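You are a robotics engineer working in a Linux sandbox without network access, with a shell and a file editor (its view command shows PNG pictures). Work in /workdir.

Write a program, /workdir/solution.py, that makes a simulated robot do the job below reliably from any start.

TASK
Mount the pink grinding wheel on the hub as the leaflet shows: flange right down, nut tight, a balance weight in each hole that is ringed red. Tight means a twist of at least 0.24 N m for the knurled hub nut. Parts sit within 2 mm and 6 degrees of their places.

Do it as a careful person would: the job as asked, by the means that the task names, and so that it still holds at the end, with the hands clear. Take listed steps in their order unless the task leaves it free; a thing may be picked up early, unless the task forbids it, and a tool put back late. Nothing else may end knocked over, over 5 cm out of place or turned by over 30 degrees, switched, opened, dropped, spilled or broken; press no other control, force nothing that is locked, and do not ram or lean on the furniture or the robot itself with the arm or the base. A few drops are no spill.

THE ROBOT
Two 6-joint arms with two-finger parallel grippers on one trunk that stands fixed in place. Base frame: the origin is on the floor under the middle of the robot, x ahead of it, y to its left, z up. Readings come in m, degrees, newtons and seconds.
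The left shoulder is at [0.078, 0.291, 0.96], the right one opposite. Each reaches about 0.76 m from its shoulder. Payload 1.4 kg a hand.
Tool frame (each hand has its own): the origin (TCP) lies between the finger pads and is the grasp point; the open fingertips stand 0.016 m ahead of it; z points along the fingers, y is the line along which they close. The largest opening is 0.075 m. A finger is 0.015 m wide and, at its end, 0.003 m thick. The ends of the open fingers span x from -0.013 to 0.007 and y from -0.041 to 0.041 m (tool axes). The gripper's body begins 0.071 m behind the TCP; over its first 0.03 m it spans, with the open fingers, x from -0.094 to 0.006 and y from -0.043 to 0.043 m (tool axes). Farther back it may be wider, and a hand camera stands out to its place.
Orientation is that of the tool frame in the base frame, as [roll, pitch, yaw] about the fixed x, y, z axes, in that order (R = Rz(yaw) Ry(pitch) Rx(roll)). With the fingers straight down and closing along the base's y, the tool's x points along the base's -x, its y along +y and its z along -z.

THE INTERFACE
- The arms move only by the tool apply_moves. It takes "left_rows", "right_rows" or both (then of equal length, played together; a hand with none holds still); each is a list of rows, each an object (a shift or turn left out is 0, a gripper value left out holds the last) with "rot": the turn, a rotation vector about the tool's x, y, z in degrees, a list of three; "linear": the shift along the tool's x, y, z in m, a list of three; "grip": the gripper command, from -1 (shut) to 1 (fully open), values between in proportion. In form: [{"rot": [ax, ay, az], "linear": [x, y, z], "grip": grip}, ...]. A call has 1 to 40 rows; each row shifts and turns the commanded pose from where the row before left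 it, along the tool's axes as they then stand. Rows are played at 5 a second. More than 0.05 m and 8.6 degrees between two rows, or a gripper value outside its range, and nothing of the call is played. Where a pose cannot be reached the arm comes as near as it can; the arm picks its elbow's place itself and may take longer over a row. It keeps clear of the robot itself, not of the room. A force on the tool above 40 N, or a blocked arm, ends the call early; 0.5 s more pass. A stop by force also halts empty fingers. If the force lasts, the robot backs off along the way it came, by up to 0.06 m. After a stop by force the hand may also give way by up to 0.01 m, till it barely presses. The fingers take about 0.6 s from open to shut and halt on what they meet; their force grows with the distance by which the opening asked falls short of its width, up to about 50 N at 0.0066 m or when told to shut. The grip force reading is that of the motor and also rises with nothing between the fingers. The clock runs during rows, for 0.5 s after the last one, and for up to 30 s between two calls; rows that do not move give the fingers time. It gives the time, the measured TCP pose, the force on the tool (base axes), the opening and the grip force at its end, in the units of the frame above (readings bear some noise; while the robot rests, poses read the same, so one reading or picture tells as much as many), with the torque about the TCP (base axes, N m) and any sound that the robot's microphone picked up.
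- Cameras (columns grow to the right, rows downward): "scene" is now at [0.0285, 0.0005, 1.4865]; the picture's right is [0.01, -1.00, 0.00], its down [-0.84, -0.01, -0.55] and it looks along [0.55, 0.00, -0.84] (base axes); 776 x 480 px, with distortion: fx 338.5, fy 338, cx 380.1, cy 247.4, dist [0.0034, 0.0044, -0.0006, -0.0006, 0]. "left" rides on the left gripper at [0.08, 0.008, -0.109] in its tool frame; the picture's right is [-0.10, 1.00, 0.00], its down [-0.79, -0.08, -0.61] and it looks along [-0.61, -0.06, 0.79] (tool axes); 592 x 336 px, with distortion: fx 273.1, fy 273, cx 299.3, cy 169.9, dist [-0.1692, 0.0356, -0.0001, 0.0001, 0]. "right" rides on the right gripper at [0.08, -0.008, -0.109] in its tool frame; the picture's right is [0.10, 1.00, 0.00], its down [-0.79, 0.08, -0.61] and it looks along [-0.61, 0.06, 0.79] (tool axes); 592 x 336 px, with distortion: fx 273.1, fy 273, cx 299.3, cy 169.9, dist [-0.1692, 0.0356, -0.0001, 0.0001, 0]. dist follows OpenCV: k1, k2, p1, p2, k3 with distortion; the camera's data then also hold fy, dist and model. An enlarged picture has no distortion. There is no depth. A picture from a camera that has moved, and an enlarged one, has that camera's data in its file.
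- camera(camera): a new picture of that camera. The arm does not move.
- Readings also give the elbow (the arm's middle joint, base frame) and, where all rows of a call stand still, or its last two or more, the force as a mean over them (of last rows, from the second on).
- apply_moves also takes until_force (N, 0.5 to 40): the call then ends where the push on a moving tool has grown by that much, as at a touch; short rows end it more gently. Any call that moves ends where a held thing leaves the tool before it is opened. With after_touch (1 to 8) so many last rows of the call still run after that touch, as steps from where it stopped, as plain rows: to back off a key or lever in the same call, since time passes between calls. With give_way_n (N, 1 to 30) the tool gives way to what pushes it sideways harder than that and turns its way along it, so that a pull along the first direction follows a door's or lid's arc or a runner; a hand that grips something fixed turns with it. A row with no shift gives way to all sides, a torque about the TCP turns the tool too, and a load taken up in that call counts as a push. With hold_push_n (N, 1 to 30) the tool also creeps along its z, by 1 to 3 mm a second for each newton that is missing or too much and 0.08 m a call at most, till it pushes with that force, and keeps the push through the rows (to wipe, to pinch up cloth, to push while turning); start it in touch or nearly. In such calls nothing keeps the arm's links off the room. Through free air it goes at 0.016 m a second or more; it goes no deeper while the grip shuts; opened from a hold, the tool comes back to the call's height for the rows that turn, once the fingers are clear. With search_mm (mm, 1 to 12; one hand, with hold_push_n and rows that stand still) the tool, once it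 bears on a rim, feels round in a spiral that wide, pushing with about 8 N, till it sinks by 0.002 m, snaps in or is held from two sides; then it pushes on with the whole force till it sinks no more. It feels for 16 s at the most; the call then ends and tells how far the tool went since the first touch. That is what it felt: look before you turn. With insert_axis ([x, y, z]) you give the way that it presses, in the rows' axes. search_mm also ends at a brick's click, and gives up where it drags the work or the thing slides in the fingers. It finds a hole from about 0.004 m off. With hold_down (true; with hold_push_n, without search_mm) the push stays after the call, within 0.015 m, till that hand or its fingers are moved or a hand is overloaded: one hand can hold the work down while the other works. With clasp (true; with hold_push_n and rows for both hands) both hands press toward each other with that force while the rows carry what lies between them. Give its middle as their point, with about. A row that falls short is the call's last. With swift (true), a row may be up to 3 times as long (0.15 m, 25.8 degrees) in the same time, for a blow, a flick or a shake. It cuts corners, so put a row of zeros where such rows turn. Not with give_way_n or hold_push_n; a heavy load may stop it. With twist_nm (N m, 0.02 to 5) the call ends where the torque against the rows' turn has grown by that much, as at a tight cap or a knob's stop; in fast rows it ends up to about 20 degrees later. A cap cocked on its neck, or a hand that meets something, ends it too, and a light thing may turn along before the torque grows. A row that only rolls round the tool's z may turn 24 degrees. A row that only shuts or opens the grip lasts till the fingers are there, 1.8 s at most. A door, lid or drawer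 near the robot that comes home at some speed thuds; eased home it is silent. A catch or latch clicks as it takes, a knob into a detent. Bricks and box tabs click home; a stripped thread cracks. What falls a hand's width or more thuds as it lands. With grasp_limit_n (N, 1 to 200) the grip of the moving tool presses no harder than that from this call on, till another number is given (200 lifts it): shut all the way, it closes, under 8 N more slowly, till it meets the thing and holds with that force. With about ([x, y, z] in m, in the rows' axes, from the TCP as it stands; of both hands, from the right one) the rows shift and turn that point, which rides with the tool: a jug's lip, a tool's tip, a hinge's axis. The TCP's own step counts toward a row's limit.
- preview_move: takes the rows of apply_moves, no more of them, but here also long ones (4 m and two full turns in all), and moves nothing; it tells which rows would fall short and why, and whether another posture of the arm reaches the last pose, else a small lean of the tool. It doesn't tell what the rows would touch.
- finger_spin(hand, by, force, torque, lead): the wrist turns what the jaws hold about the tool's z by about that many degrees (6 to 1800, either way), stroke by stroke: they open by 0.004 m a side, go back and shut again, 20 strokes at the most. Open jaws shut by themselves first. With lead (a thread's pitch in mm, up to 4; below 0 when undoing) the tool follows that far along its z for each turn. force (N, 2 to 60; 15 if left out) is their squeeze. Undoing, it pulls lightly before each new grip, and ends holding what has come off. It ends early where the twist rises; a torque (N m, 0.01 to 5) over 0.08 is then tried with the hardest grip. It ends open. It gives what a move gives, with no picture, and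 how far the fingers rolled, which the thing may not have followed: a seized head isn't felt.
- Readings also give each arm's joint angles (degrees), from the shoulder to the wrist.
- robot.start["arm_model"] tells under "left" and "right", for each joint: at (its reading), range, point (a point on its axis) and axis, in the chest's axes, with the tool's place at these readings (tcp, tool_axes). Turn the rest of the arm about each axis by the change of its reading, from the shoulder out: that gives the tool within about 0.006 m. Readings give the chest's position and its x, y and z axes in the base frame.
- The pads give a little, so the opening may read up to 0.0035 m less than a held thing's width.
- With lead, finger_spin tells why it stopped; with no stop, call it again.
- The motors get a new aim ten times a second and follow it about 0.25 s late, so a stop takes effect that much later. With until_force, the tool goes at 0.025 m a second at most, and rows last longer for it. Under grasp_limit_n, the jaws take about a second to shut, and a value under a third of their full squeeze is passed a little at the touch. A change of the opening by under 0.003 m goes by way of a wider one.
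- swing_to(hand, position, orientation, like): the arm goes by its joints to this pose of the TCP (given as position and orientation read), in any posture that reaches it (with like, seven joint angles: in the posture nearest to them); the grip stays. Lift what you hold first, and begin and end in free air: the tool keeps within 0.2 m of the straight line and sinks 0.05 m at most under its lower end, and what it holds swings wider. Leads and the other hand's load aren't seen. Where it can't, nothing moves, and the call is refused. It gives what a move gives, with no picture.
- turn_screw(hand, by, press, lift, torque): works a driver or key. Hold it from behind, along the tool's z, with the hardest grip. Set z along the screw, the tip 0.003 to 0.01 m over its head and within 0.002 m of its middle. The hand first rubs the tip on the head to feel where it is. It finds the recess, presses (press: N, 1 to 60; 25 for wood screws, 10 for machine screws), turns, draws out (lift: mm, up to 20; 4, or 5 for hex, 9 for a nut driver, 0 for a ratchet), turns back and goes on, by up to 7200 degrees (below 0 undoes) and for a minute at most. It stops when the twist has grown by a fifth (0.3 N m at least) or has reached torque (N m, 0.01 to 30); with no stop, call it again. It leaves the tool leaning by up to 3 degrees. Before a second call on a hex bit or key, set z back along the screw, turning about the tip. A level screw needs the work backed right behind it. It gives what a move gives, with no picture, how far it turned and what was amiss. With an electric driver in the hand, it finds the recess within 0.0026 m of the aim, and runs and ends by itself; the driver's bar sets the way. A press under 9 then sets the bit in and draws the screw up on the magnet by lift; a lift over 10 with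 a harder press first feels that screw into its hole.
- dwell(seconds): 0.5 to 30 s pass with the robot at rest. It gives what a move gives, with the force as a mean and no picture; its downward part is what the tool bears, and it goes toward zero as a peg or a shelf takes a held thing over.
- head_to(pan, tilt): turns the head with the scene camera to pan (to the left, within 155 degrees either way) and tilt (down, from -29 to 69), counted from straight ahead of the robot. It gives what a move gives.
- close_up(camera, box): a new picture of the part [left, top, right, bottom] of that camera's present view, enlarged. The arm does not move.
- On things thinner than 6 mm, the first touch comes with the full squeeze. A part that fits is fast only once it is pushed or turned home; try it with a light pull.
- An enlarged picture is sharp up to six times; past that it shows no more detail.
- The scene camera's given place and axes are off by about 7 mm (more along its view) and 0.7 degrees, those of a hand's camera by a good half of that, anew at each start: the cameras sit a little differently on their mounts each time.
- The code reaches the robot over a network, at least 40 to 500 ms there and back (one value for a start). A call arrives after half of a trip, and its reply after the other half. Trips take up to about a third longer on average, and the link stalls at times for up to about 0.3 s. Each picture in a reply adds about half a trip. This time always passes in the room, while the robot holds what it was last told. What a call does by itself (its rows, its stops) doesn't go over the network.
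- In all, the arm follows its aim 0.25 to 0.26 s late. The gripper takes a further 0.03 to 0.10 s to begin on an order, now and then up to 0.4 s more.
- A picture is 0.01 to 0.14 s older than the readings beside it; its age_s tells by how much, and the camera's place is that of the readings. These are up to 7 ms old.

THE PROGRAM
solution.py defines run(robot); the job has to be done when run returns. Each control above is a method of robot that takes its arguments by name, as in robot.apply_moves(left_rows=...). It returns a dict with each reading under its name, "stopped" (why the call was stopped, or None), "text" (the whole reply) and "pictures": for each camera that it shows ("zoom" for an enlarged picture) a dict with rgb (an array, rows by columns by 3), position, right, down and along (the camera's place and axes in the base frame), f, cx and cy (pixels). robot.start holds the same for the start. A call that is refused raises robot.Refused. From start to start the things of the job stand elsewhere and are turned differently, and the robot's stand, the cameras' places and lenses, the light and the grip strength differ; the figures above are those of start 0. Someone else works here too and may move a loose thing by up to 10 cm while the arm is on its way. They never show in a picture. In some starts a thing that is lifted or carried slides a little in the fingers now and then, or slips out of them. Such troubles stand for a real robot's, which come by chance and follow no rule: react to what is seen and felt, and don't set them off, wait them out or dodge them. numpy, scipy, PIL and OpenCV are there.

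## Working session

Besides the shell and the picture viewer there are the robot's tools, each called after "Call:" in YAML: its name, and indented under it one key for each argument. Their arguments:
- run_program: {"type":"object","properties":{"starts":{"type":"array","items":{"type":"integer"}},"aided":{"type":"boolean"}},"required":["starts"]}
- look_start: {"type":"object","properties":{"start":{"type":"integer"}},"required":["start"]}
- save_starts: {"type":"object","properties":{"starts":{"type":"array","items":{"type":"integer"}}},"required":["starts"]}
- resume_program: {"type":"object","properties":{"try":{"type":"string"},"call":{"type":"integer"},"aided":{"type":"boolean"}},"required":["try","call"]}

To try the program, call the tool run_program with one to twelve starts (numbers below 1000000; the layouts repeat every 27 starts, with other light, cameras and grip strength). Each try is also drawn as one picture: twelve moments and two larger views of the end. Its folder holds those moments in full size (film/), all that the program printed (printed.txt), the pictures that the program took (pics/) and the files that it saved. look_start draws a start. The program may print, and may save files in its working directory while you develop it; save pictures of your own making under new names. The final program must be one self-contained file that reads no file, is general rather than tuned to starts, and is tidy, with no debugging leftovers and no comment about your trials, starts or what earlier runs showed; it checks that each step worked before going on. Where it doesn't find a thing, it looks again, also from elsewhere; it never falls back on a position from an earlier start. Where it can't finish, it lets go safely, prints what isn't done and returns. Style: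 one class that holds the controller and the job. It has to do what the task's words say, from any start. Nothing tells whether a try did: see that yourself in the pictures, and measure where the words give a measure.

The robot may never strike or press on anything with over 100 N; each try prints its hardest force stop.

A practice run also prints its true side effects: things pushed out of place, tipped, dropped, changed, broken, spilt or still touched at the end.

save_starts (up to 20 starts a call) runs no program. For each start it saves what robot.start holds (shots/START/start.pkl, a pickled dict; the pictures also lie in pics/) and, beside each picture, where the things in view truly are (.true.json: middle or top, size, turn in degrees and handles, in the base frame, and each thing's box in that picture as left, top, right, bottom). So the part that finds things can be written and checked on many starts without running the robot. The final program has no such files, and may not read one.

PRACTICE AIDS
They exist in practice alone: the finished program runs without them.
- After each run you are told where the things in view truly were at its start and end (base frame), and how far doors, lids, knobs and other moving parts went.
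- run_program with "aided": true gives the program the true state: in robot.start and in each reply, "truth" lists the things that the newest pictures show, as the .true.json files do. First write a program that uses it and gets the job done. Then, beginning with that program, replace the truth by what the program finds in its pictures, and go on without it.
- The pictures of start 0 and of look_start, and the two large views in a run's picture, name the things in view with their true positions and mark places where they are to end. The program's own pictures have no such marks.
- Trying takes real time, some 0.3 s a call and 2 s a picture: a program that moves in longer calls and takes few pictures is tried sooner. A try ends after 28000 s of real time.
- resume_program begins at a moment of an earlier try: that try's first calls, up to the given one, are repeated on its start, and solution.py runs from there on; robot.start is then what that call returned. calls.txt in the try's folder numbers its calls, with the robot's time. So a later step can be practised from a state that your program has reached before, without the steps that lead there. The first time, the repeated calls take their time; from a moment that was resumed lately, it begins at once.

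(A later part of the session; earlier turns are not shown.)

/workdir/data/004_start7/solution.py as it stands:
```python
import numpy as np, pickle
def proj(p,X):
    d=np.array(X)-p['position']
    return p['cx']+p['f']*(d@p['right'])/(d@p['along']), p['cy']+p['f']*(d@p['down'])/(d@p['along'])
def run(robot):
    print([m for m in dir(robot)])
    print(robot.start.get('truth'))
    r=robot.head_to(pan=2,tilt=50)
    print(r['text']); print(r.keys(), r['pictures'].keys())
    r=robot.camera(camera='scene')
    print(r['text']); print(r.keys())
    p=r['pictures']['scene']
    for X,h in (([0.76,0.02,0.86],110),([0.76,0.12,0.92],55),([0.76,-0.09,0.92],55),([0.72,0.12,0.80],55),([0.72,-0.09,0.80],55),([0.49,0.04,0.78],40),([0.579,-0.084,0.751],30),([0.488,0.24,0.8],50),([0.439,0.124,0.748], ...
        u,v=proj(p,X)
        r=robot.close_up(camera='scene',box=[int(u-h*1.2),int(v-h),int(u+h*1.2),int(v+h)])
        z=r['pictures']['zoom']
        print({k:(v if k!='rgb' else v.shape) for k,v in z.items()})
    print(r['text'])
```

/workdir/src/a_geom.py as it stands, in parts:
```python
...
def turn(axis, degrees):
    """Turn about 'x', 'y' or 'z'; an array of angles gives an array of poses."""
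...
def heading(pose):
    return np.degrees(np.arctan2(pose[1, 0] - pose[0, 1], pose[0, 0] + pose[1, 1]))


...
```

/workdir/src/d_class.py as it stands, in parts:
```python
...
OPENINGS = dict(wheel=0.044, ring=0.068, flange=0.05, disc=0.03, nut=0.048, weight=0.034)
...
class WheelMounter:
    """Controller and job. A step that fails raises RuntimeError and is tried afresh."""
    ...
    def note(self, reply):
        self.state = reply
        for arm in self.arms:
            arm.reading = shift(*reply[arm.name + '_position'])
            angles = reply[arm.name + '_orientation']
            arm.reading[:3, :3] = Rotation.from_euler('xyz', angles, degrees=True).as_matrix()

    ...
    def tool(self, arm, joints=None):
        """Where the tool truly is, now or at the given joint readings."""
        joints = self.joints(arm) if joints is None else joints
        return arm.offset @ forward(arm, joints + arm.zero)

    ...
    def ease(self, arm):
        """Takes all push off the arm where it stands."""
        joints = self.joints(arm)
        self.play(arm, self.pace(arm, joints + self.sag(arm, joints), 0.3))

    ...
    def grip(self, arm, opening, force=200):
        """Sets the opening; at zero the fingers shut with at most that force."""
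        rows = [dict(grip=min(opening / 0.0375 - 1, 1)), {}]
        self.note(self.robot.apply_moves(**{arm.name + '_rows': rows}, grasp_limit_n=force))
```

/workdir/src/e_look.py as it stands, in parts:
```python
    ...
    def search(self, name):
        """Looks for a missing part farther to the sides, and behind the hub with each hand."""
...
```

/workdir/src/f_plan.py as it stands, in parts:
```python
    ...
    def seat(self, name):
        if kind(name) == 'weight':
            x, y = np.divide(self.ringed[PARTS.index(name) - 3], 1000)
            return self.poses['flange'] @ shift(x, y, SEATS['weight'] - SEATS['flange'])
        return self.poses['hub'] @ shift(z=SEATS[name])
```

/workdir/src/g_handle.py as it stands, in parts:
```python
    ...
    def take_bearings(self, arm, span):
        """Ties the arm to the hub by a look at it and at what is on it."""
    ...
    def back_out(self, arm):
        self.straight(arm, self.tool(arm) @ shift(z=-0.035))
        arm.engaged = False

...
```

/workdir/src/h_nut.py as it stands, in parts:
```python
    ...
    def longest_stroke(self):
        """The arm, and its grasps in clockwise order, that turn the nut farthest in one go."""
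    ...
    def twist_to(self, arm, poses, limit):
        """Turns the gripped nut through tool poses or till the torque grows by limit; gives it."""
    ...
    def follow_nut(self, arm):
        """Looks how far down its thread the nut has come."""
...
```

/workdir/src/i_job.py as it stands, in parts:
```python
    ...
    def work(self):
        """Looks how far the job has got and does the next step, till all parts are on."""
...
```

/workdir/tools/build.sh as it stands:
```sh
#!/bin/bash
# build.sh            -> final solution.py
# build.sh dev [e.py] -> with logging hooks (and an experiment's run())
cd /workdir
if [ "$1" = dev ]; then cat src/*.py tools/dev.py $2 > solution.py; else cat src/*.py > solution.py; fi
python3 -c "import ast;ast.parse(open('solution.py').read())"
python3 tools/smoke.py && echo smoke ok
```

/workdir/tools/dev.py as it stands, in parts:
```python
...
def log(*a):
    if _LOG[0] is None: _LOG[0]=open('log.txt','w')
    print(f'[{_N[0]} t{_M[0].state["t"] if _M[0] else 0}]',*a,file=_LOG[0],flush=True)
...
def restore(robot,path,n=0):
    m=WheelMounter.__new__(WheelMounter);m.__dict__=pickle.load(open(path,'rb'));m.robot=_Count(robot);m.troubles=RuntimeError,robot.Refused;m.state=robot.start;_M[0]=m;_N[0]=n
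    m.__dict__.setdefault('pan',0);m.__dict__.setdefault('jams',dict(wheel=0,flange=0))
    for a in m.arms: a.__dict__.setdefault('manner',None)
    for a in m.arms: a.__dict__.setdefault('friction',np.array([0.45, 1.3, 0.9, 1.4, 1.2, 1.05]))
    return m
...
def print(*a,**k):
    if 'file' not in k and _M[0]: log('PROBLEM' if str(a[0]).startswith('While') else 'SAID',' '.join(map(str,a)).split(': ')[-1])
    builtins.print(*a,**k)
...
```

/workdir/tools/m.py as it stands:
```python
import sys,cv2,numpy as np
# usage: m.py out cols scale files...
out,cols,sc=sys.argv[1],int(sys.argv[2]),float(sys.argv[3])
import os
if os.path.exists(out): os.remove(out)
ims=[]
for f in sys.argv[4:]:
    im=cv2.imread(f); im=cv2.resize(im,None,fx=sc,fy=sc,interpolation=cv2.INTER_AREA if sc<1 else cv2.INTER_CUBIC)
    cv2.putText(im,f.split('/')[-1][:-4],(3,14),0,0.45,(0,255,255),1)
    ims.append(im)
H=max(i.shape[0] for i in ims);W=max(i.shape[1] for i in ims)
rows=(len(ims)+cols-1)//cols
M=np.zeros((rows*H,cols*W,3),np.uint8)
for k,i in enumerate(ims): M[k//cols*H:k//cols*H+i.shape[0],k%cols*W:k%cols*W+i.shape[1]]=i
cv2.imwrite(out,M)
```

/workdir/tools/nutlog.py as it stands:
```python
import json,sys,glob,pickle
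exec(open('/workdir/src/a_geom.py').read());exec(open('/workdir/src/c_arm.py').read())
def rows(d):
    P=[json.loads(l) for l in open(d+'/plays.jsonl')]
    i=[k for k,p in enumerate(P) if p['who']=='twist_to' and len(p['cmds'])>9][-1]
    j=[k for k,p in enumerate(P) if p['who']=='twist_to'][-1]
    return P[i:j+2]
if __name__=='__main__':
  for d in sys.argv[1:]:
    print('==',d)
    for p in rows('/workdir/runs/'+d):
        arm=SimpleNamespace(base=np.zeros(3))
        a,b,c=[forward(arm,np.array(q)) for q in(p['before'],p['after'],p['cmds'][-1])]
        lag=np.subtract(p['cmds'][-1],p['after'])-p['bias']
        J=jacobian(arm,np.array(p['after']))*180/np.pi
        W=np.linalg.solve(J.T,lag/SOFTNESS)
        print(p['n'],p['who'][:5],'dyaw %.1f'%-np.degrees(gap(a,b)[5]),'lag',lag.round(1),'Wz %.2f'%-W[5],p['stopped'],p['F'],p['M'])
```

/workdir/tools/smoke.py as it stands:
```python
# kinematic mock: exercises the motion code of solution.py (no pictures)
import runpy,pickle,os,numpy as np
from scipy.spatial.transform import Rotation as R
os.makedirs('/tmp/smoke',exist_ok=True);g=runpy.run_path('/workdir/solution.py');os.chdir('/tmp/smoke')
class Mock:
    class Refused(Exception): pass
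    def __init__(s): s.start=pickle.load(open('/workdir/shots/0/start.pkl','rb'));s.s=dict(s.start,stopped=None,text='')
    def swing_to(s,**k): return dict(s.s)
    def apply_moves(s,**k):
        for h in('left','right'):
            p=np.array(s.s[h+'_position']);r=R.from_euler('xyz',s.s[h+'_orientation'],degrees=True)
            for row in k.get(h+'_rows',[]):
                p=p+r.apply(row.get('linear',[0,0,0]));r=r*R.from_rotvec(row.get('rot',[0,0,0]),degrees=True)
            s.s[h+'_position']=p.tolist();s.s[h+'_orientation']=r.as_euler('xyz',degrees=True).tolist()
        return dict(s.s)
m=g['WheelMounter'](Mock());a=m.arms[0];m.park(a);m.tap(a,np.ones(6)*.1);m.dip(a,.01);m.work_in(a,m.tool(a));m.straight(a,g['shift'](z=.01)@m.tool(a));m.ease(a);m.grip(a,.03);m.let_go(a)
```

```bash
cd /workdir; cp runs/086_start207/cp0270_nut.pkl data/cp/n207.pkl; cp runs/086_start202/cp0241_nut.pkl data/cp/n202.pkl; cp runs/086_start207/plays.jsonl data/cp/n207.jsonl; cp runs/086_start202/plays.jsonl data/cp/n202.jsonl; cat > tools/e_nut.py <<'EOF'

def nut_lab(robot,s,call):
    m=restore(robot,f'/workdir/data/cp/n{s}.pkl',call);m.note(robot.start)
    arm,grips=m.longest_stroke()
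    p=[p for p in map(json.loads,open(f'/workdir/data/cp/n{s}.jsonl')) if p['n']<=call and p['arm']==arm.name][-1]
    arm.command=np.array(p['cmds'][-1]);arm.bias=np.array(p['bias']);arm.friction=np.array(p['lag'])
    m.poses['nut']=m.seat('nut');m.take_bearings(arm,.02);m.take_bearings(arm,.006)
    N=m.seat('nut');g0=inv(N)@m.tool(arm)
    at=lambda a:N@turn('z',-np.asarray(a,float))@g0
    def yaw():
        t=m.robot.camera(camera=arm.name).get('truth') or []
        t=t['things'] if isinstance(t,dict) else t
        return '/'.join('%.0f'%x['yaw'] for n in('nut','flange') for x in t if x['name'].endswith(n))
    def say(tag): builtins.print(tag,'%.2f'%m.state[arm.name+'_moment'][2],'@'+yaw(),'(%.0f)'%-heading(m.tool(arm)@inv(at(0))),end='; ')
    return m,arm,at,say
EOF
cat tools/e_nut.py > /tmp/e.py; cat >> /tmp/e.py <<'EOF'
def run(robot):
    m,arm,at,say=nut_lab(robot,207,402)
    say('start')
    m.twist_to(arm,at([10,20,30,40]),4);say('')
    for a in np.arange(44,110,4):
        t=m.twist_to(arm,at([a]),4);say('')
        if t>0.6: break
    m.ease(arm);say('\nease')
    for b in np.arange(a-4,a-50,-4):
        t=m.twist_to(arm,at([b]),4);say('')
    m.ease(arm);say('\nease')
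    for a in np.arange(b+4,110,4):
        t=m.twist_to(arm,at([a]),4);say('')
        if t>0.6: break
EOF
tools/build.sh dev /tmp/e.py
```

```text
smoke ok
```

Call:
resume_program:
  try: "086_start207"
  call: 402
  aided: true

```text
start 207: the program ran to its end; ended at 787 s after 67 calls; force stops 0; side effects: wheel nut is still touched; picture: runs/087_start207/film.png
truly, at the start (base frame, m): pink grinding wheel middle [0.524, 0.221, 0.814], turned -59.0 degrees; wheel flange middle [0.61, -0.131, 0.751], turned -90.0 degrees; balance weight middle [0.421, -0.092, 0.751], turned -9.0 degrees; balance weight middle [0.398, -0.206, 0.751], turned -166.0 degrees; knurled hub nut middle [0.401, -0.013, 0.748], turned 166.0 degrees; small beech block middle [0.442, -0.16, 0.751], turned -90.0 degrees; wheel cradle middle [0.524, 0.221, 0.762], turned -59.0 degrees
truly, at the end (base frame, m): pink grinding wheel middle [0.502, 0.05, 0.81], turned -63.0 degrees; wheel flange middle [0.502, 0.05, 0.829], turned -90.0 degrees; balance weight middle [0.421, -0.092, 0.751], turned -9.0 degrees; balance weight middle [0.398, -0.206, 0.751], turned -166.0 degrees; knurled hub nut middle [0.502, 0.05, 0.848], turned -179.0 degrees; wheel cradle middle [0.524, 0.222, 0.762], turned -59.0 degrees; small beech block middle [0.442, -0.16, 0.751], turned -90.0 degrees; leaflet middle [0.807, 0.085, 0.873], turned -78.0 degrees
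start -0.01 @-125/-90 (0);  0.14 @-165/-90 (40);  0.12 @-169/-90 (44);  0.30 @-172/-90 (47);  0.48 @-175/-90 (50);  0.48 @-179/-90 (54);  0.93 @-179/-90 (56); 
ease 0.08 @-179/-90 (56);  0.11 @-179/-90 (56);  -0.52 @-178/-90 (54);  -0.46 @-174/-90 (50);  -0.11 @-168/-90 (44);  -0.12 @-165/-90 (40);  -0.13 @-160/-90 (36);  -0.10 @-156/-90 (32);  -0.11 @-152/-90 (28);  -0.15 @-148/-90 (24);  -0.11 @-144/-90 (20);  -0.13 @-140/-90 (16);  -0.08 @-137/-90 (12); 
ease -0.03 @-137/-90 (12);  0.12 @-140/-90 (15);  0.11 @-144/-90 (20);  0.13 @-149/-90 (24);  0.09 @-153/-90 (28);  0.12 @-157/-90 (32);  0.14 @-161/-90 (36);  0.11 @-165/-90 (40);  0.14 @-168/-90 (44);  0.25 @-173/-90 (48);  0.48 @-175/-90 (50);  0.52 @-179/-90 (54);  0.96 @-179/-90 (56);
```

```bash
cd /workdir; python3 tools/nutlog.py 086_start202 | head -4; cat tools/e_nut.py > /tmp/e.py; cat >> /tmp/e.py <<'EOF'
def run(robot):
    m,arm,at,say=nut_lab(robot,202,323)
    say('start')
    m.twist_to(arm,at([10,20,30]),4);say('')
    for a in np.arange(34,150,4):
        t=m.twist_to(arm,at([a]),4);say('')
        if t>0.6: break
    m.ease(arm);say('\nease')
    for b in np.arange(a-4,a-70,-4):
        t=m.twist_to(arm,at([b]),4);say('')
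    m.ease(arm);say('\nease')
    for a in np.arange(b+4,150,4):
        t=m.twist_to(arm,at([a]),4);say('')
        if t>0.6: break
EOF
tools/build.sh dev /tmp/e.py
```

```text
== 086_start202
325 twist dyaw 92.4 lag [ -7.2 -15.2  24.3 -10.9   0.6 133.4] Wz 10.49 True [-4.6, 0.7, -2.8] [-0.03, -0.03, -0.01]
326 ease dyaw 0.1 lag [ 0.1  0.1 -0.2  0.2  0.1  0. ] Wz 0.07 False [-3.8, 0.6, -2.6] [0.03, -0.03, 0.0]
328 follo dyaw -92.5 lag [-0.4  0.1  0.1  0.  -0.1 -0.3] Wz -0.08 False [2.3, -0.4, 0.5] [0.01, 0.04, -0.05]
smoke ok
```

Call:
resume_program:
  try: "086_start202"
  call: 323
  aided: true

```text
start 202: the program ran to its end; ended at 692 s after 119 calls; force stops 0; side effects: wheel nut is still touched; picture: runs/088_start202/film.png
truly, at the start (base frame, m): pink grinding wheel middle [0.416, 0.332, 0.814], turned -117.0 degrees; wheel flange middle [0.554, -0.006, 0.751], turned -45.0 degrees; balance weight middle [0.299, 0.0, 0.751], turned 98.0 degrees; balance weight middle [0.327, -0.109, 0.751], turned -15.0 degrees; knurled hub nut middle [0.302, 0.065, 0.748], turned -109.0 degrees; small beech block middle [0.392, -0.06, 0.751], turned -90.0 degrees; wheel cradle middle [0.416, 0.332, 0.762], turned -117.0 degrees
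truly, at the end (base frame, m): pink grinding wheel middle [0.452, 0.15, 0.81], turned 127.0 degrees; wheel flange middle [0.452, 0.15, 0.829], turned -91.0 degrees; balance weight middle [0.299, 0.0, 0.751], turned 98.0 degrees; balance weight middle [0.327, -0.109, 0.751], turned -15.0 degrees; knurled hub nut middle [0.452, 0.15, 0.848], turned -141.0 degrees; wheel cradle middle [0.416, 0.332, 0.762], turned -117.0 degrees; small beech block middle [0.392, -0.06, 0.751], turned -90.0 degrees; leaflet middle [0.786, 0.21, 0.873], turned -92.0 degrees
start -0.03 @-33/-91 (-0);  0.10 @-62/-91 (29);  0.05 @-66/-91 (33);  0.09 @-69/-91 (36);  0.10 @-73/-91 (40);  0.09 @-77/-91 (44);  0.06 @-82/-91 (49);  0.09 @-85/-91 (52);  0.07 @-89/-91 (57);  0.14 @-94/-91 (61);  0.11 @-97/-91 (65);  0.11 @-101/-91 (68);  0.15 @-105/-91 (72);  0.22 @-109/-91 (76);  0.26 @-113/-91 (80);  0.26 @-117/-91 (84);  0.31 @-120/-91 (88);  0.38 @-124/-91 (91);  0.41 @-127/-91 (95);  0.51 @-131/-91 (98);  0.52 @-135/-91 (102);  0.61 @-138/-91 (106); 
ease -0.03 @-138/-91 (106);  -0.06 @-138/-91 (106);  -0.48 @-137/-91 (105);  -0.41 @-133/-91 (100);  -0.40 @-129/-91 (96);  -0.31 @-124/-91 (92);  -0.31 @-120/-91 (88);  -0.22 @-116/-91 (83);  -0.24 @-112/-91 (79);  -0.17 @-107/-91 (74);  -0.15 @-103/-91 (71);  -0.15 @-98/-91 (66);  -0.08 @-94/-91 (62);  -0.13 @-90/-91 (58);  -0.13 @-86/-91 (54);  -0.12 @-82/-91 (50);  -0.12 @-78/-91 (46);  -0.18 @-74/-91 (41); 
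ease -0.12 @-74/-91 (42);  0.10 @-77/-91 (45);  0.08 @-81/-91 (49);  0.08 @-85/-91 (53);  0.07 @-88/-91 (56);  0.13 @-93/-91 (61);  0.11 @-96/-91 (64);  0.14 @-100/-91 (68);  0.14 @-104/-91 (72);  0.19 @-108/-91 (76);  0.24 @-112/-91 (80);  0.22 @-116/-91 (84);  0.29 @-120/-91 (88);  0.36 @-123/-91 (91);  0.41 @-127/-91 (95);  0.49 @-130/-91 (98);  0.52 @-134/-91 (102);  0.57 @-137/-91 (106);  0.62 @-141/-91 (110);
```

```bash
cd /workdir
ls runs/086_start202/fit*nut* | head -12; python3 - <<'EOF'
import glob
print(sorted(glob.glob('/workdir/runs/086_start202/pics/*'))[170:200])
EOF
```

```text
runs/086_start202/fit0012_nut.jpg
runs/086_start202/fit0104_nut.jpg
runs/086_start202/fit0190_nut.jpg
runs/086_start202/fit0195_nut.jpg
runs/086_start202/fit0198_nut.jpg
runs/086_start202/fit0200_nut.jpg
runs/086_start202/fit0202_nut.jpg
runs/086_start202/fit0204_nut.jpg
runs/086_start202/fit0210_nut.jpg
runs/086_start202/fit0212_nut.jpg
runs/086_start202/fit0215_nut.jpg
runs/086_start202/fit0218_nut.jpg
['/workdir/runs/086_start202/pics/172_zoom.json', '/workdir/runs/086_start202/pics/172_zoom.png', '/workdir/runs/086_start202/pics/174_zoom.json', '/workdir/runs/086_start202/pics/174_zoom.png', '/workdir/runs/086_start202/pics/175_zoom.json', '/workdir/runs/086_start202/pics/175_zoom.png', '/workdir/runs/086_start202/pics/178_zoom.json', '/workdir/runs/086_start202/pics/178_zoom.png', '/workdir/runs/086_start202/pics/179_zoom.json', '/workdir/runs/086_start202/pics/179_zoom.png', '/workdir/runs/086_start202/pics/181_zoom.json', '/workdir/runs/086_start202/pics/181_zoom.png', '/workdir/runs/086_start202/pics/182_zoom.json', '/workdir/runs/086_start202/pics/182_zoom.png', '/workdir/runs/086_start202/pics/184_zoom.json', '/workdir/runs/086_start202/pics/184_zoom.png', '/workdir/runs/086_start202/pics/185_zoom.json',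 '/workdir/runs/086_start202/pics/185_zoom.png', '/workdir/runs/086_start202/pics/187_zoom.json', '/workdir/runs/086_start202/pics/187_zoom.png', '/workdir/runs/086_start202/pics/188_zoom.json', '/workdir/runs/086_start202/pics/188_zoom.png', '/workdir/runs/086_start202/pics/191_zoom.json', '/workdir/runs/086_start202/pics/191_zoom.png', '/workdir/runs/086_start202/pics/192_zoom.json', '/workdir/runs/086_start202/pics/192_zoom.png', '/workdir/runs/086_start202/pics/194_zoom.json', '/workdir/runs/086_start202/pics/194_zoom.png', '/workdir/runs/086_start202/pics/195_zoom.json', '/workdir/runs/086_start202/pics/195_zoom.png']
```

```bash
cd /workdir; ls runs/086_start202/pics/*.png | awk -F/ '{printf "%s ", $NF}' | tr ' ' '\n' | awk -F_ '$1>=195 && $1<=250' | tr '\n' ' '; P=runs/086_start202/pics; python3 tools/m.py /tmp/o.png 2 1.0 $P/195_zoom.png $P/202_zoom.png $P/212_zoom.png $P/218_zoom.png; ls pics | head -30; ls data
```

```text
195_zoom.png 197_zoom.png 199_zoom.png 201_zoom.png 202_zoom.png 204_zoom.png 205_zoom.png 215_scene.png 216_zoom.png 217_zoom.png 218_zoom.png 219_zoom.png 220_zoom.png 221_zoom.png 224_zoom.png 228_zoom.png 230_zoom.png 232_zoom.png 234_zoom.png 240_zoom.png 241_zoom.png 242_zoom.png 243_zoom.png 245_zoom.png 246_zoom.png 248_zoom.png 249_zoom.png a.png
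b.png
mont0.png
mont1.png
mont2.png
004_start7
007_start7
009_start7
bear.pkl
calib.pkl
cp
cps
fits
flip160
flips
geo.pkl
hubs.pkl
mc
ov
over
plan
prev.pkl
w163[ WARN:0@0.028] global loadsave.cpp:275 findDecoder imread_('runs/086_start202/pics/212_zoom.png'): can't open/read file: check file path/integrity
Traceback (most recent call last):
  File "/workdir/tools/m.py", line 8, in <module>
    im=cv2.imread(f); im=cv2.resize(im,None,fx=sc,fy=sc,interpolation=cv2.INTER_AREA if sc<1 else cv2.INTER_CUBIC)
                         ~~~~~~~~~~^^^^^^^^^^^^^^^^^^^^^^^^^^^^^^^^^^^^^^^^^^^^^^^^^^^^^^^^^^^^^^^^^^^^^^^^^^^^^^^
cv2.error: OpenCV(4.12.0) /io/opencv/modules/imgproc/src/resize.cpp:4208: error: (-215:Assertion failed) !ssize.empty() in function 'resize'
```

View /tmp/o.png

```text
The path /tmp/o.png does not exist. Please provide a valid path.
```

```bash
cd /workdir; P=runs/086_start202/pics; python3 tools/m.py /tmp/o.png 2 1.0 $P/224_zoom.png $P/232_zoom.png $P/241_zoom.png $P/249_zoom.png
```

```text
(no output)
```

View /tmp/o.png

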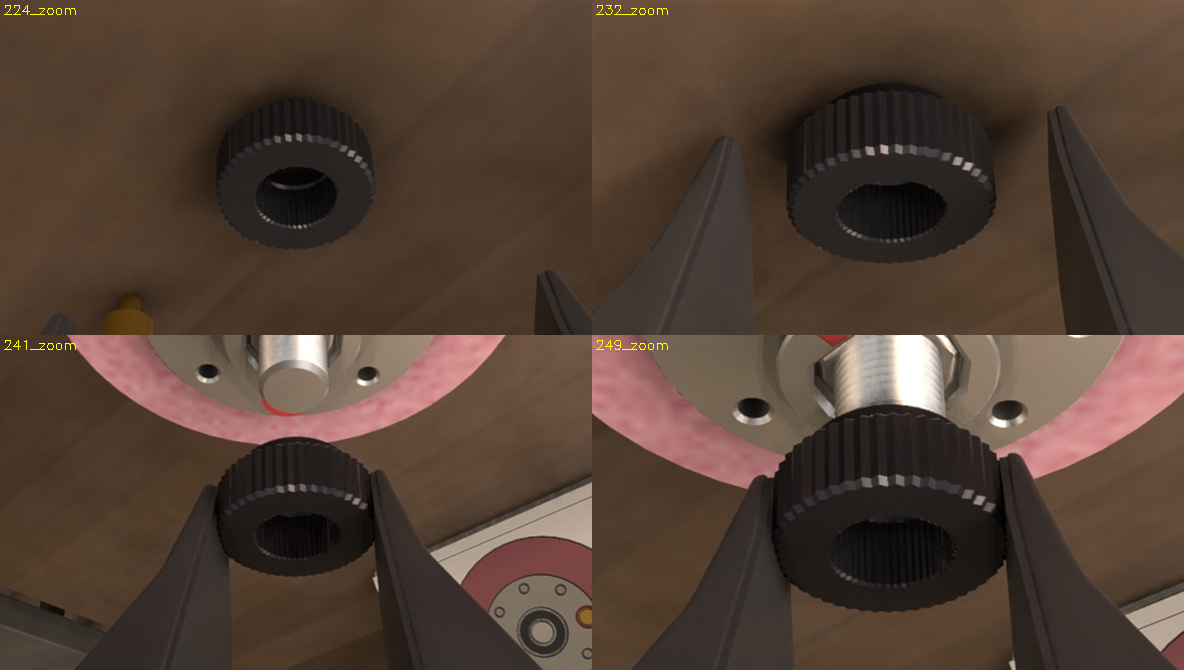

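```bash
cd /workdir; cat > /tmp/e.py <<'EOF'

class Enough(Exception): pass
_T=dict(total=None,last=None)
def _stroke(self, arm, poses, enough):
    def total(expect=0):
        t=self.robot.camera(camera=arm.name).get('truth') or []
        t=t['things'] if isinstance(t,dict) else t
        y=[x['yaw'] for x in t if x['name'].endswith('nut')][0]
        _T['fl']=[x['yaw'] for x in t if x['name'].endswith('flange')]
        if _T['last'] is None: _T['total']=-2160;log('NUTMAP placed',y,'phase',(y+30)%60-30)
        else: _T['total']+=(_T['last']-y-expect+180)%360-180+expect
        _T['last']=y;return _T['total']
    def height():
        h=[]
        for _ in range(2): self.follow_nut(arm);h.append((self.poses['nut']-self.seat('nut'))[2,3]*1000)
        return round(float(np.mean(h)),2)
    total();self.grip(arm, 0);t=total()
    N=self.seat('nut');g0=inv(N)@poses[0];at=lambda a:N@turn('z',-np.asarray(a,float))@g0
    span=7.5*(len(poses)-1)
    if t<-70:
        n=int(min(span,-48-t)/7.5)
        torque=self.twist_to(arm,poses[1:n+1],4);total(n*7.5)
        self.ease(arm);self.grip(arm,OPENINGS['nut']);log('NUTH',_T['total'],height());return 0.1
    def sweep(angles,done):
        out=[]
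        for a in angles:
            q=self.twist_to(arm,at([a]),4);t=total();out.append((int(t),round(abs(q),2)))
            if done(t,q): break
        self.ease(arm);log('NUTMAP',out,_T['fl']);return a
    a=sweep(np.arange(2.5,span,2.5),lambda t,q:t>35 or q>0.75)
    b=sweep(np.arange(a-2.5,0,-2.5),lambda t,q:t<-32)
    a=sweep(np.arange(b+2.5,span,2.5),lambda t,q:t>60 or q>0.95)
    self.grip(arm,OPENINGS['nut']);log('NUTH',total(),height());self.back_out(arm);raise Enough()
WheelMounter.stroke=_stroke
def run(robot):
    _T.update(total=None,last=None)
    try: WheelMounter(robot).work()
    except Enough: pass
EOF
tools/build.sh dev /tmp/e.py; cp /tmp/e.py tools/e_nutmap.py
```

```text
smoke ok
```

Call:
run_program:
  starts: [206,194,187,205,190,201,186,204,196]
  aided: true

```text
start 206: the program ran to its end; ended at 917 s after 713 calls; force stops 0; side effects: none; picture: runs/089_start206/film.png
truly, at the start (base frame, m): pink grinding wheel middle [0.568, 0.292, 0.814], turned -99.0 degrees; wheel flange middle [0.611, 0.071, 0.751], turned 52.0 degrees; balance weight middle [0.36, -0.04, 0.751], turned 88.0 degrees; balance weight middle [0.392, -0.061, 0.751], turned -75.0 degrees; knurled hub nut middle [0.501, -0.038, 0.748], turned -153.0 degrees; small beech block middle [0.442, -0.06, 0.751], turned -90.0 degrees; wheel cradle middle [0.568, 0.292, 0.762], turned -99.0 degrees
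truly, at the end (base frame, m): pink grinding wheel middle [0.502, 0.15, 0.81], turned -90.0 degrees; wheel flange middle [0.502, 0.15, 0.829], turned -90.0 degrees; balance weight middle [0.36, -0.04, 0.751], turned 88.0 degrees; balance weight middle [0.392, -0.061, 0.751], turned -75.0 degrees; knurled hub nut middle [0.502, 0.15, 0.848], turned -130.0 degrees; wheel cradle middle [0.568, 0.292, 0.762], turned -99.0 degrees; small beech block middle [0.442, -0.06, 0.751], turned -90.0 degrees; leaflet middle [0.832, 0.073, 0.873], turned -99.0 degrees

start 194: the program ran to its end; ended at 720 s after 705 calls; force stops 0; side effects: none; picture: runs/089_start194/film.png
truly, at the start (base frame, m): pink grinding wheel middle [0.606, 0.159, 0.814], turned -73.0 degrees; wheel flange middle [0.539, -0.114, 0.751], turned -28.0 degrees; balance weight middle [0.371, -0.088, 0.751], turned 144.0 degrees; balance weight middle [0.373, -0.127, 0.751], turned -151.0 degrees; knurled hub nut middle [0.44, -0.014, 0.748], turned -127.0 degrees; small beech block middle [0.442, -0.16, 0.751], turned -90.0 degrees; wheel cradle middle [0.606, 0.159, 0.762], turned -73.0 degrees
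truly, at the end (base frame, m): pink grinding wheel middle [0.502, 0.05, 0.81], turned -11.0 degrees; wheel flange middle [0.502, 0.05, 0.829], turned -89.0 degrees; balance weight middle [0.371, -0.088, 0.751], turned 144.0 degrees; balance weight middle [0.373, -0.127, 0.751], turned -151.0 degrees; knurled hub nut middle [0.502, 0.05, 0.848], turned -135.0 degrees; wheel cradle middle [0.606, 0.162, 0.762], turned -75.0 degrees; small beech block middle [0.442, -0.16, 0.751], turned -90.0 degrees; leaflet middle [0.806, 0.041, 0.873], turned -90.0 degrees
While mounting the flange: the flange slipped out of the fingers.

start 187: the program ran to its end; ended at 998 s after 705 calls; force stops 0; side effects: none; picture: runs/089_start187/film.png
truly, at the start (base frame, m): pink grinding wheel middle [0.519, 0.188, 0.814], turned -109.0 degrees; wheel flange middle [0.601, -0.052, 0.751], turned -85.0 degrees; balance weight middle [0.382, -0.121, 0.751], turned 51.0 degrees; balance weight middle [0.501, -0.189, 0.751], turned 75.0 degrees; knurled hub nut middle [0.447, -0.056, 0.748], turned -43.0 degrees; wheel cradle middle [0.519, 0.188, 0.762], turned -109.0 degrees; small beech block middle [0.442, -0.16, 0.751], turned -90.0 degrees
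truly, at the end (base frame, m): pink grinding wheel middle [0.502, 0.05, 0.81], turned -153.0 degrees; wheel flange middle [0.502, 0.05, 0.829], turned -90.0 degrees; balance weight middle [0.382, -0.121, 0.751], turned 51.0 degrees; balance weight middle [0.501, -0.189, 0.751], turned 75.0 degrees; knurled hub nut middle [0.502, 0.05, 0.848], turned -7.0 degrees; wheel cradle middle [0.519, 0.188, 0.762], turned -109.0 degrees; small beech block middle [0.442, -0.16, 0.751], turned -90.0 degrees; leaflet middle [0.801, 0.087, 0.873], turned -94.0 degrees
While mounting the nut: the nut is not where it was.

start 205: the program ran to its end; ended at 987 s after 828 calls; force stops 0; side effects: none; picture: runs/089_start205/film.png
truly, at the start (base frame, m): pink grinding wheel middle [0.409, 0.233, 0.814], turned -56.0 degrees; wheel flange middle [0.56, -0.164, 0.751], turned -30.0 degrees; balance weight middle [0.386, -0.127, 0.751], turned -74.0 degrees; balance weight middle [0.417, -0.224, 0.751], turned 64.0 degrees; knurled hub nut middle [0.39, -0.004, 0.748], turned 168.0 degrees; small beech block middle [0.442, -0.16, 0.751], turned -90.0 degrees; wheel cradle middle [0.409, 0.233, 0.762], turned -56.0 degrees
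truly, at the end (base frame, m): pink grinding wheel middle [0.502, 0.05, 0.81], turned -75.0 degrees; wheel flange middle [0.502, 0.05, 0.829], turned -91.0 degrees; balance weight middle [0.386, -0.127, 0.751], turned -74.0 degrees; balance weight middle [0.417, -0.224, 0.751], turned 64.0 degrees; knurled hub nut middle [0.502, 0.05, 0.848], turned 88.0 degrees; wheel cradle middle [0.409, 0.233, 0.762], turned -56.0 degrees; small beech block middle [0.442, -0.16, 0.751], turned -90.0 degrees; leaflet middle [0.814, 0.071, 0.873], turned -97.0 degrees
While mounting the flange: the flange is not where it was.

start 190: the program ran to its end; ended at 1259 s after 799 calls; force stops 0; side effects: none; picture: runs/089_start190/film.png
truly, at the start (base frame, m): pink grinding wheel middle [0.529, 0.329, 0.814], turned -122.0 degrees; wheel flange middle [0.65, -0.072, 0.751], turned 147.0 degrees; balance weight middle [0.439, -0.05, 0.751], turned -106.0 degrees; balance weight middle [0.398, -0.09, 0.751], turned -165.0 degrees; knurled hub nut middle [0.415, 0.093, 0.748], turned -73.0 degrees; wheel cradle middle [0.529, 0.329, 0.762], turned -122.0 degrees; small beech block middle [0.492, -0.06, 0.751], turned -90.0 degrees
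truly, at the end (base frame, m): pink grinding wheel middle [0.552, 0.15, 0.81], turned 167.0 degrees; wheel flange middle [0.552, 0.15, 0.829], turned -90.0 degrees; balance weight middle [0.439, -0.05, 0.751], turned -106.0 degrees; balance weight middle [0.398, -0.09, 0.751], turned -165.0 degrees; knurled hub nut middle [0.552, 0.15, 0.848], turned -118.0 degrees; wheel cradle middle [0.529, 0.329, 0.762], turned -122.0 degrees; small beech block middle [0.492, -0.06, 0.751], turned -90.0 degrees; leaflet middle [0.8, 0.246, 0.873], turned -84.0 degrees

start 201: the program crashed; ended at 373 s after 259 calls; force stops 0; side effects: none; picture: runs/089_start201/film.png
truly, at the start (base frame, m): pink grinding wheel middle [0.561, 0.197, 0.814], turned -106.0 degrees; wheel flange middle [0.542, -0.151, 0.751], turned 163.0 degrees; balance weight middle [0.336, -0.059, 0.751], turned 176.0 degrees; balance weight middle [0.42, -0.224, 0.751], turned 115.0 degrees; knurled hub nut middle [0.329, -0.037, 0.748], turned -75.0 degrees; small beech block middle [0.442, -0.16, 0.751], turned -90.0 degrees; wheel cradle middle [0.561, 0.197, 0.762], turned -106.0 degrees
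truly, at the end (base frame, m): 
Traceback (most recent call last):
  File "solution.py", line 1914, in run
    try: WheelMounter(robot).work()
         ~~~~~~~~~~~~~~~~~~~~~~~~^^
  File "solution.py", line 1681, in work
    self.advance(name, tries[name])
    ~~~~~~~~~~~~^^^^^^^^^^^^^^^^^^^
  File "solution.py", line 1734, in g
    r=f(self,*a,**k)
  File "solution.py", line 1618, in advance
    return self.screw()
           ~~~~~~~~~~^^
  File "solution.py", line 1734, in g
    r=f(self,*a,**k)
  File "solution.py", line 1584, in screw
    torque = self.stroke(arm, shift(z=-0.001) @ poses, enough)
  File "solution.py", line 1894, in _stroke
    total();self.grip(arm, 0);t=total()
    ~~~~~^^
  File "solution.py", line 1885, in total
    y=[x['yaw'] for x in t if x['name'].endswith('nut')][0]
      ~~~~~~~~~~~~~~~~~~~~~~~~~~~~~~~~~~~~~~~~~~~~~~~~~~^^^
IndexError: list index out of range

start 186: the program ran to its end; ended at 888 s after 872 calls; force stops 0; side effects: none; picture: runs/089_start186/film.png
truly, at the start (base frame, m): pink grinding wheel middle [0.482, 0.25, 0.814], turned -128.0 degrees; wheel flange middle [0.61, -0.052, 0.751], turned 63.0 degrees; balance weight middle [0.394, -0.102, 0.751], turned -173.0 degrees; balance weight middle [0.431, -0.206, 0.751], turned 54.0 degrees; knurled hub nut middle [0.437, -0.024, 0.748], turned -134.0 degrees; small beech block middle [0.492, -0.11, 0.751], turned -90.0 degrees; wheel cradle middle [0.482, 0.25, 0.762], turned -128.0 degrees
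truly, at the end (base frame, m): pink grinding wheel middle [0.552, 0.1, 0.81], turned 151.0 degrees; wheel flange middle [0.552, 0.1, 0.829], turned -89.0 degrees; balance weight middle [0.394, -0.102, 0.751], turned -173.0 degrees; balance weight middle [0.431, -0.206, 0.751], turned 54.0 degrees; knurled hub nut middle [0.552, 0.1, 0.848], turned -126.0 degrees; wheel cradle middle [0.481, 0.246, 0.762], turned -127.0 degrees; small beech block middle [0.492, -0.11, 0.751], turned -90.0 degrees; leaflet middle [0.892, 0.064, 0.873], turned -76.0 degrees
While mounting the wheel: the wheel slipped out of the fingers.

start 204: the program ran to its end; ended at 883 s after 643 calls; force stops 0; side effects: none; picture: runs/089_start204/film.png
truly, at the start (base frame, m): pink grinding wheel middle [0.391, 0.361, 0.814], turned -50.0 degrees; wheel flange middle [0.575, 0.124, 0.751], turned -65.0 degrees; balance weight middle [0.36, 0.053, 0.751], turned -95.0 degrees; balance weight middle [0.45, -0.079, 0.751], turned -148.0 degrees; knurled hub nut middle [0.359, 0.102, 0.748], turned -161.0 degrees; small beech block middle [0.392, -0.06, 0.751], turned -90.0 degrees; wheel cradle middle [0.391, 0.361, 0.762], turned -50.0 degrees
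truly, at the end (base frame, m): pink grinding wheel middle [0.452, 0.15, 0.81], turned -69.0 degrees; wheel flange middle [0.452, 0.15, 0.829], turned -92.0 degrees; balance weight middle [0.36, 0.053, 0.751], turned -95.0 degrees; balance weight middle [0.45, -0.079, 0.751], turned -148.0 degrees; knurled hub nut middle [0.452, 0.15, 0.848], turned 92.0 degrees; wheel cradle middle [0.391, 0.362, 0.762], turned -50.0 degrees; small beech block middle [0.392, -0.06, 0.751], turned -90.0 degrees; leaflet middle [0.759, 0.061, 0.873], turned -92.0 degrees

start 196: the program ran to its end; ended at 376 s after 303 calls; force stops 0; side effects: none; picture: runs/089_start196/film.png
truly, at the start (base frame, m): pink grinding wheel middle [0.488, 0.24, 0.814], turned -64.0 degrees; wheel flange middle [0.579, -0.084, 0.751], turned -170.0 degrees; balance weight middle [0.385, -0.164, 0.751], turned 35.0 degrees; balance weight middle [0.457, -0.226, 0.751], turned 114.0 degrees; knurled hub nut middle [0.439, 0.123, 0.748], turned -27.0 degrees; small beech block middle [0.442, -0.16, 0.751], turned -90.0 degrees; wheel cradle middle [0.488, 0.24, 0.762], turned -64.0 degrees; bronze cage cover middle [0.602, 0.525, 0.757], turned -90.0 degrees; ribbed beech block middle [0.602, 0.525, 0.747], turned -90.0 degrees; steel roller middle [0.588, 0.624, 0.761], turned -90.0 degrees
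truly, at the end (base frame, m): pink grinding wheel middle [0.502, 0.05, 0.81], turned -70.0 degrees; wheel flange middle [0.502, 0.05, 0.829], turned -90.0 degrees; balance weight middle [0.385, -0.164, 0.751], turned 35.0 degrees; balance weight middle [0.457, -0.226, 0.751], turned 114.0 degrees; knurled hub nut middle [0.505, 0.12, 0.748], turned -26.0 degrees
While mounting the nut: the nut is not where it was.
While mounting the nut: the nut is not where it was.
While mounting the nut: the nut is not where it was.
While mounting the nut: the nut is not where it was.
While mounting the nut: there is no safe way to grip the nut.
While mounting the nut: there is no safe way to grip the nut.
While mounting the nut: the nut is not where it was.
While mounting the nut: the nut is not where it was.
While mounting the nut: the nut is not where it was.
Not done: mounting the nut, the first weight, the second weight.
```

```bash
cd /workdir; tools/build.sh; cat > tools/nutmap.py <<'EOF'
import re,glob,sys
R=[]
for d in sorted(glob.glob(f'runs/{sys.argv[1]}_start*')):
    L=open(d+'/log.txt').read()
    m=re.search(r'NUTMAP placed (\S+) phase (\S+)',L)
    if not m: continue
    out=[f'== {d[5:]} placed {m[1]} phase {m[2]} H '+' '.join(re.findall(r'NUTH (.*)',L)[-4:])]
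    for s,f in re.findall(r'NUTMAP (\[\(.*?\)\]) (.*)',L):
        pts=eval(s);out.append('   '+' '.join(f'{t}:{int(q*100)}' for t,q in pts if q>0.19 and t<14)+f' .. {pts[0]} {pts[-1]} {f}')
    R.append((float(m[2]),'\n'.join(out)))
for _,t in sorted(R): print(t)
EOF
python3 tools/nutmap.py 089
```

```text
smoke ok
== 089_start204 placed 154.0 phase -26.0 H -531.0 2.13 -299.0 1.14 -69.0 0.23 62.0 0.18
   -21:21 -18:26 -16:30 7:20 10:22 12:24 .. (-67, 0.08) (36, 0.51) [-91.0]
   13:25 11:23 -12:20 -14:33 -16:28 -18:28 -21:21 .. (36, 0.16) (-35, 0.15) [-90.0]
   -21:22 -19:23 -16:26 -14:27 -11:34 9:23 12:22 .. (-33, 0.12) (61, 0.99) [-92.0]
== 089_start194 placed -136.0 phase -16.0 H -362.0 1.69 -211.0 1.05 -61.0 0.37 -1.0 0.09
   -24:22 -21:24 -19:28 -17:31 -15:32 -13:34 -10:41 -8:45 -6:48 -3:48 -1:50 -1:78 .. (-59, 0.09) (-1, 0.78) [-89.0]
   -1:32 -1:41 -3:55 -5:48 -8:49 -10:42 -13:32 -16:32 -18:31 -21:26 -24:22 .. (-1, 0.32) (-34, 0.13) [-89.0]
   -22:22 -20:26 -18:31 -15:34 -13:37 -11:37 -8:40 -6:44 -4:45 -1:51 -1:74 -1:103 .. (-32, 0.12) (-1, 1.03) [-89.0]
== 089_start206 placed -130.0 phase -10.0 H -361.0 0.98 -136.0 0.03 -54.0 0.34 0.0 0.12
   -20:22 -17:28 -15:28 -12:38 -11:33 -8:40 -6:44 -3:47 -1:45 0:64 0:82 .. (-51, 0.1) (0, 0.82) [-90.0]
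   0:40 0:33 0:48 -2:43 -4:49 -7:43 -10:37 -13:32 -15:30 -18:28 -20:23 .. (0, 0.4) (-34, 0.08) [-90.0]
   -20:24 -19:24 -16:27 -14:28 -11:38 -10:37 -7:42 -6:46 -3:44 -2:46 0:61 0:84 0:82 0:77 0:86 0:89 0:73 0:65 0:64 0:51 0:40 0:50 0:74 0:92 0:106 .. (-32, 0.11) (0, 1.06) [-90.0]
== 089_start187 placed -7.0 phase -7.0 H -358.0 1.49 -205.0 0.86 -54.0 0.22 0.0 0.08
   -16:31 -14:36 -11:36 -9:39 -7:46 -5:48 -3:48 0:51 0:85 .. (-51, 0.09) (0, 0.85) [-90.0]
   0:23 0:42 -2:48 -4:47 -6:51 -9:46 -12:35 -14:39 -17:26 .. (0, 0.23) (-34, 0.11) [-90.0]
   -16:28 -13:31 -11:39 -9:38 -7:48 -5:48 -2:48 0:63 0:90 0:101 .. (-33, 0.12) (0, 1.01) [-90.0]
== 089_start186 placed -126.0 phase -6.0 H -241.0 1.12 -121.0 0.62 -54.0 0.33 0.0 0.12
   -15:31 -12:35 -10:39 -8:39 -6:40 -3:50 -1:44 0:65 0:87 .. (-51, 0.09) (0, 0.87) [-89.0]
   0:42 -1:43 -3:45 -6:47 -8:40 -11:40 -13:32 .. (0, 0.42) (-34, 0.12) [-89.0]
   -15:20 -13:28 -11:32 -9:42 -7:41 -4:49 -2:47 0:55 0:85 0:94 0:85 0:76 0:65 0:56 0:54 0:63 0:75 0:96 .. (-33, 0.09) (0, 0.96) [-89.0]
== 089_start190 placed -118.0 phase 2.0 H -292.0 1.17 -160.0 0.63 -50.0 0.23 0.0 -0.03
   -7:42 -5:43 -3:45 0:49 0:71 0:85 .. (-47, 0.12) (0, 0.85) [-90.0]
   0:26 -1:33 -2:48 -4:45 -6:48 .. (0, 0.26) (-33, 0.09) [-90.0]
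   -7:41 -5:47 -2:45 0:61 0:82 0:97 .. (-31, 0.11) (0, 0.97) [-90.0]
== 089_start205 placed 139.0 phase 19.0 H -272.0 1.15 -138.0 0.59 -48.0 0.27 51.0 0.02
   5:21 8:23 10:24 12:30 .. (-45, 0.05) (38, 0.74) [-90.0]
   12:34 10:32 7:28 4:23 .. (38, 0.17) (-34, 0.13) [-90.0]
   3:22 5:20 8:27 10:31 12:30 .. (-32, 0.1) (51, 0.54) [-91.0]
```

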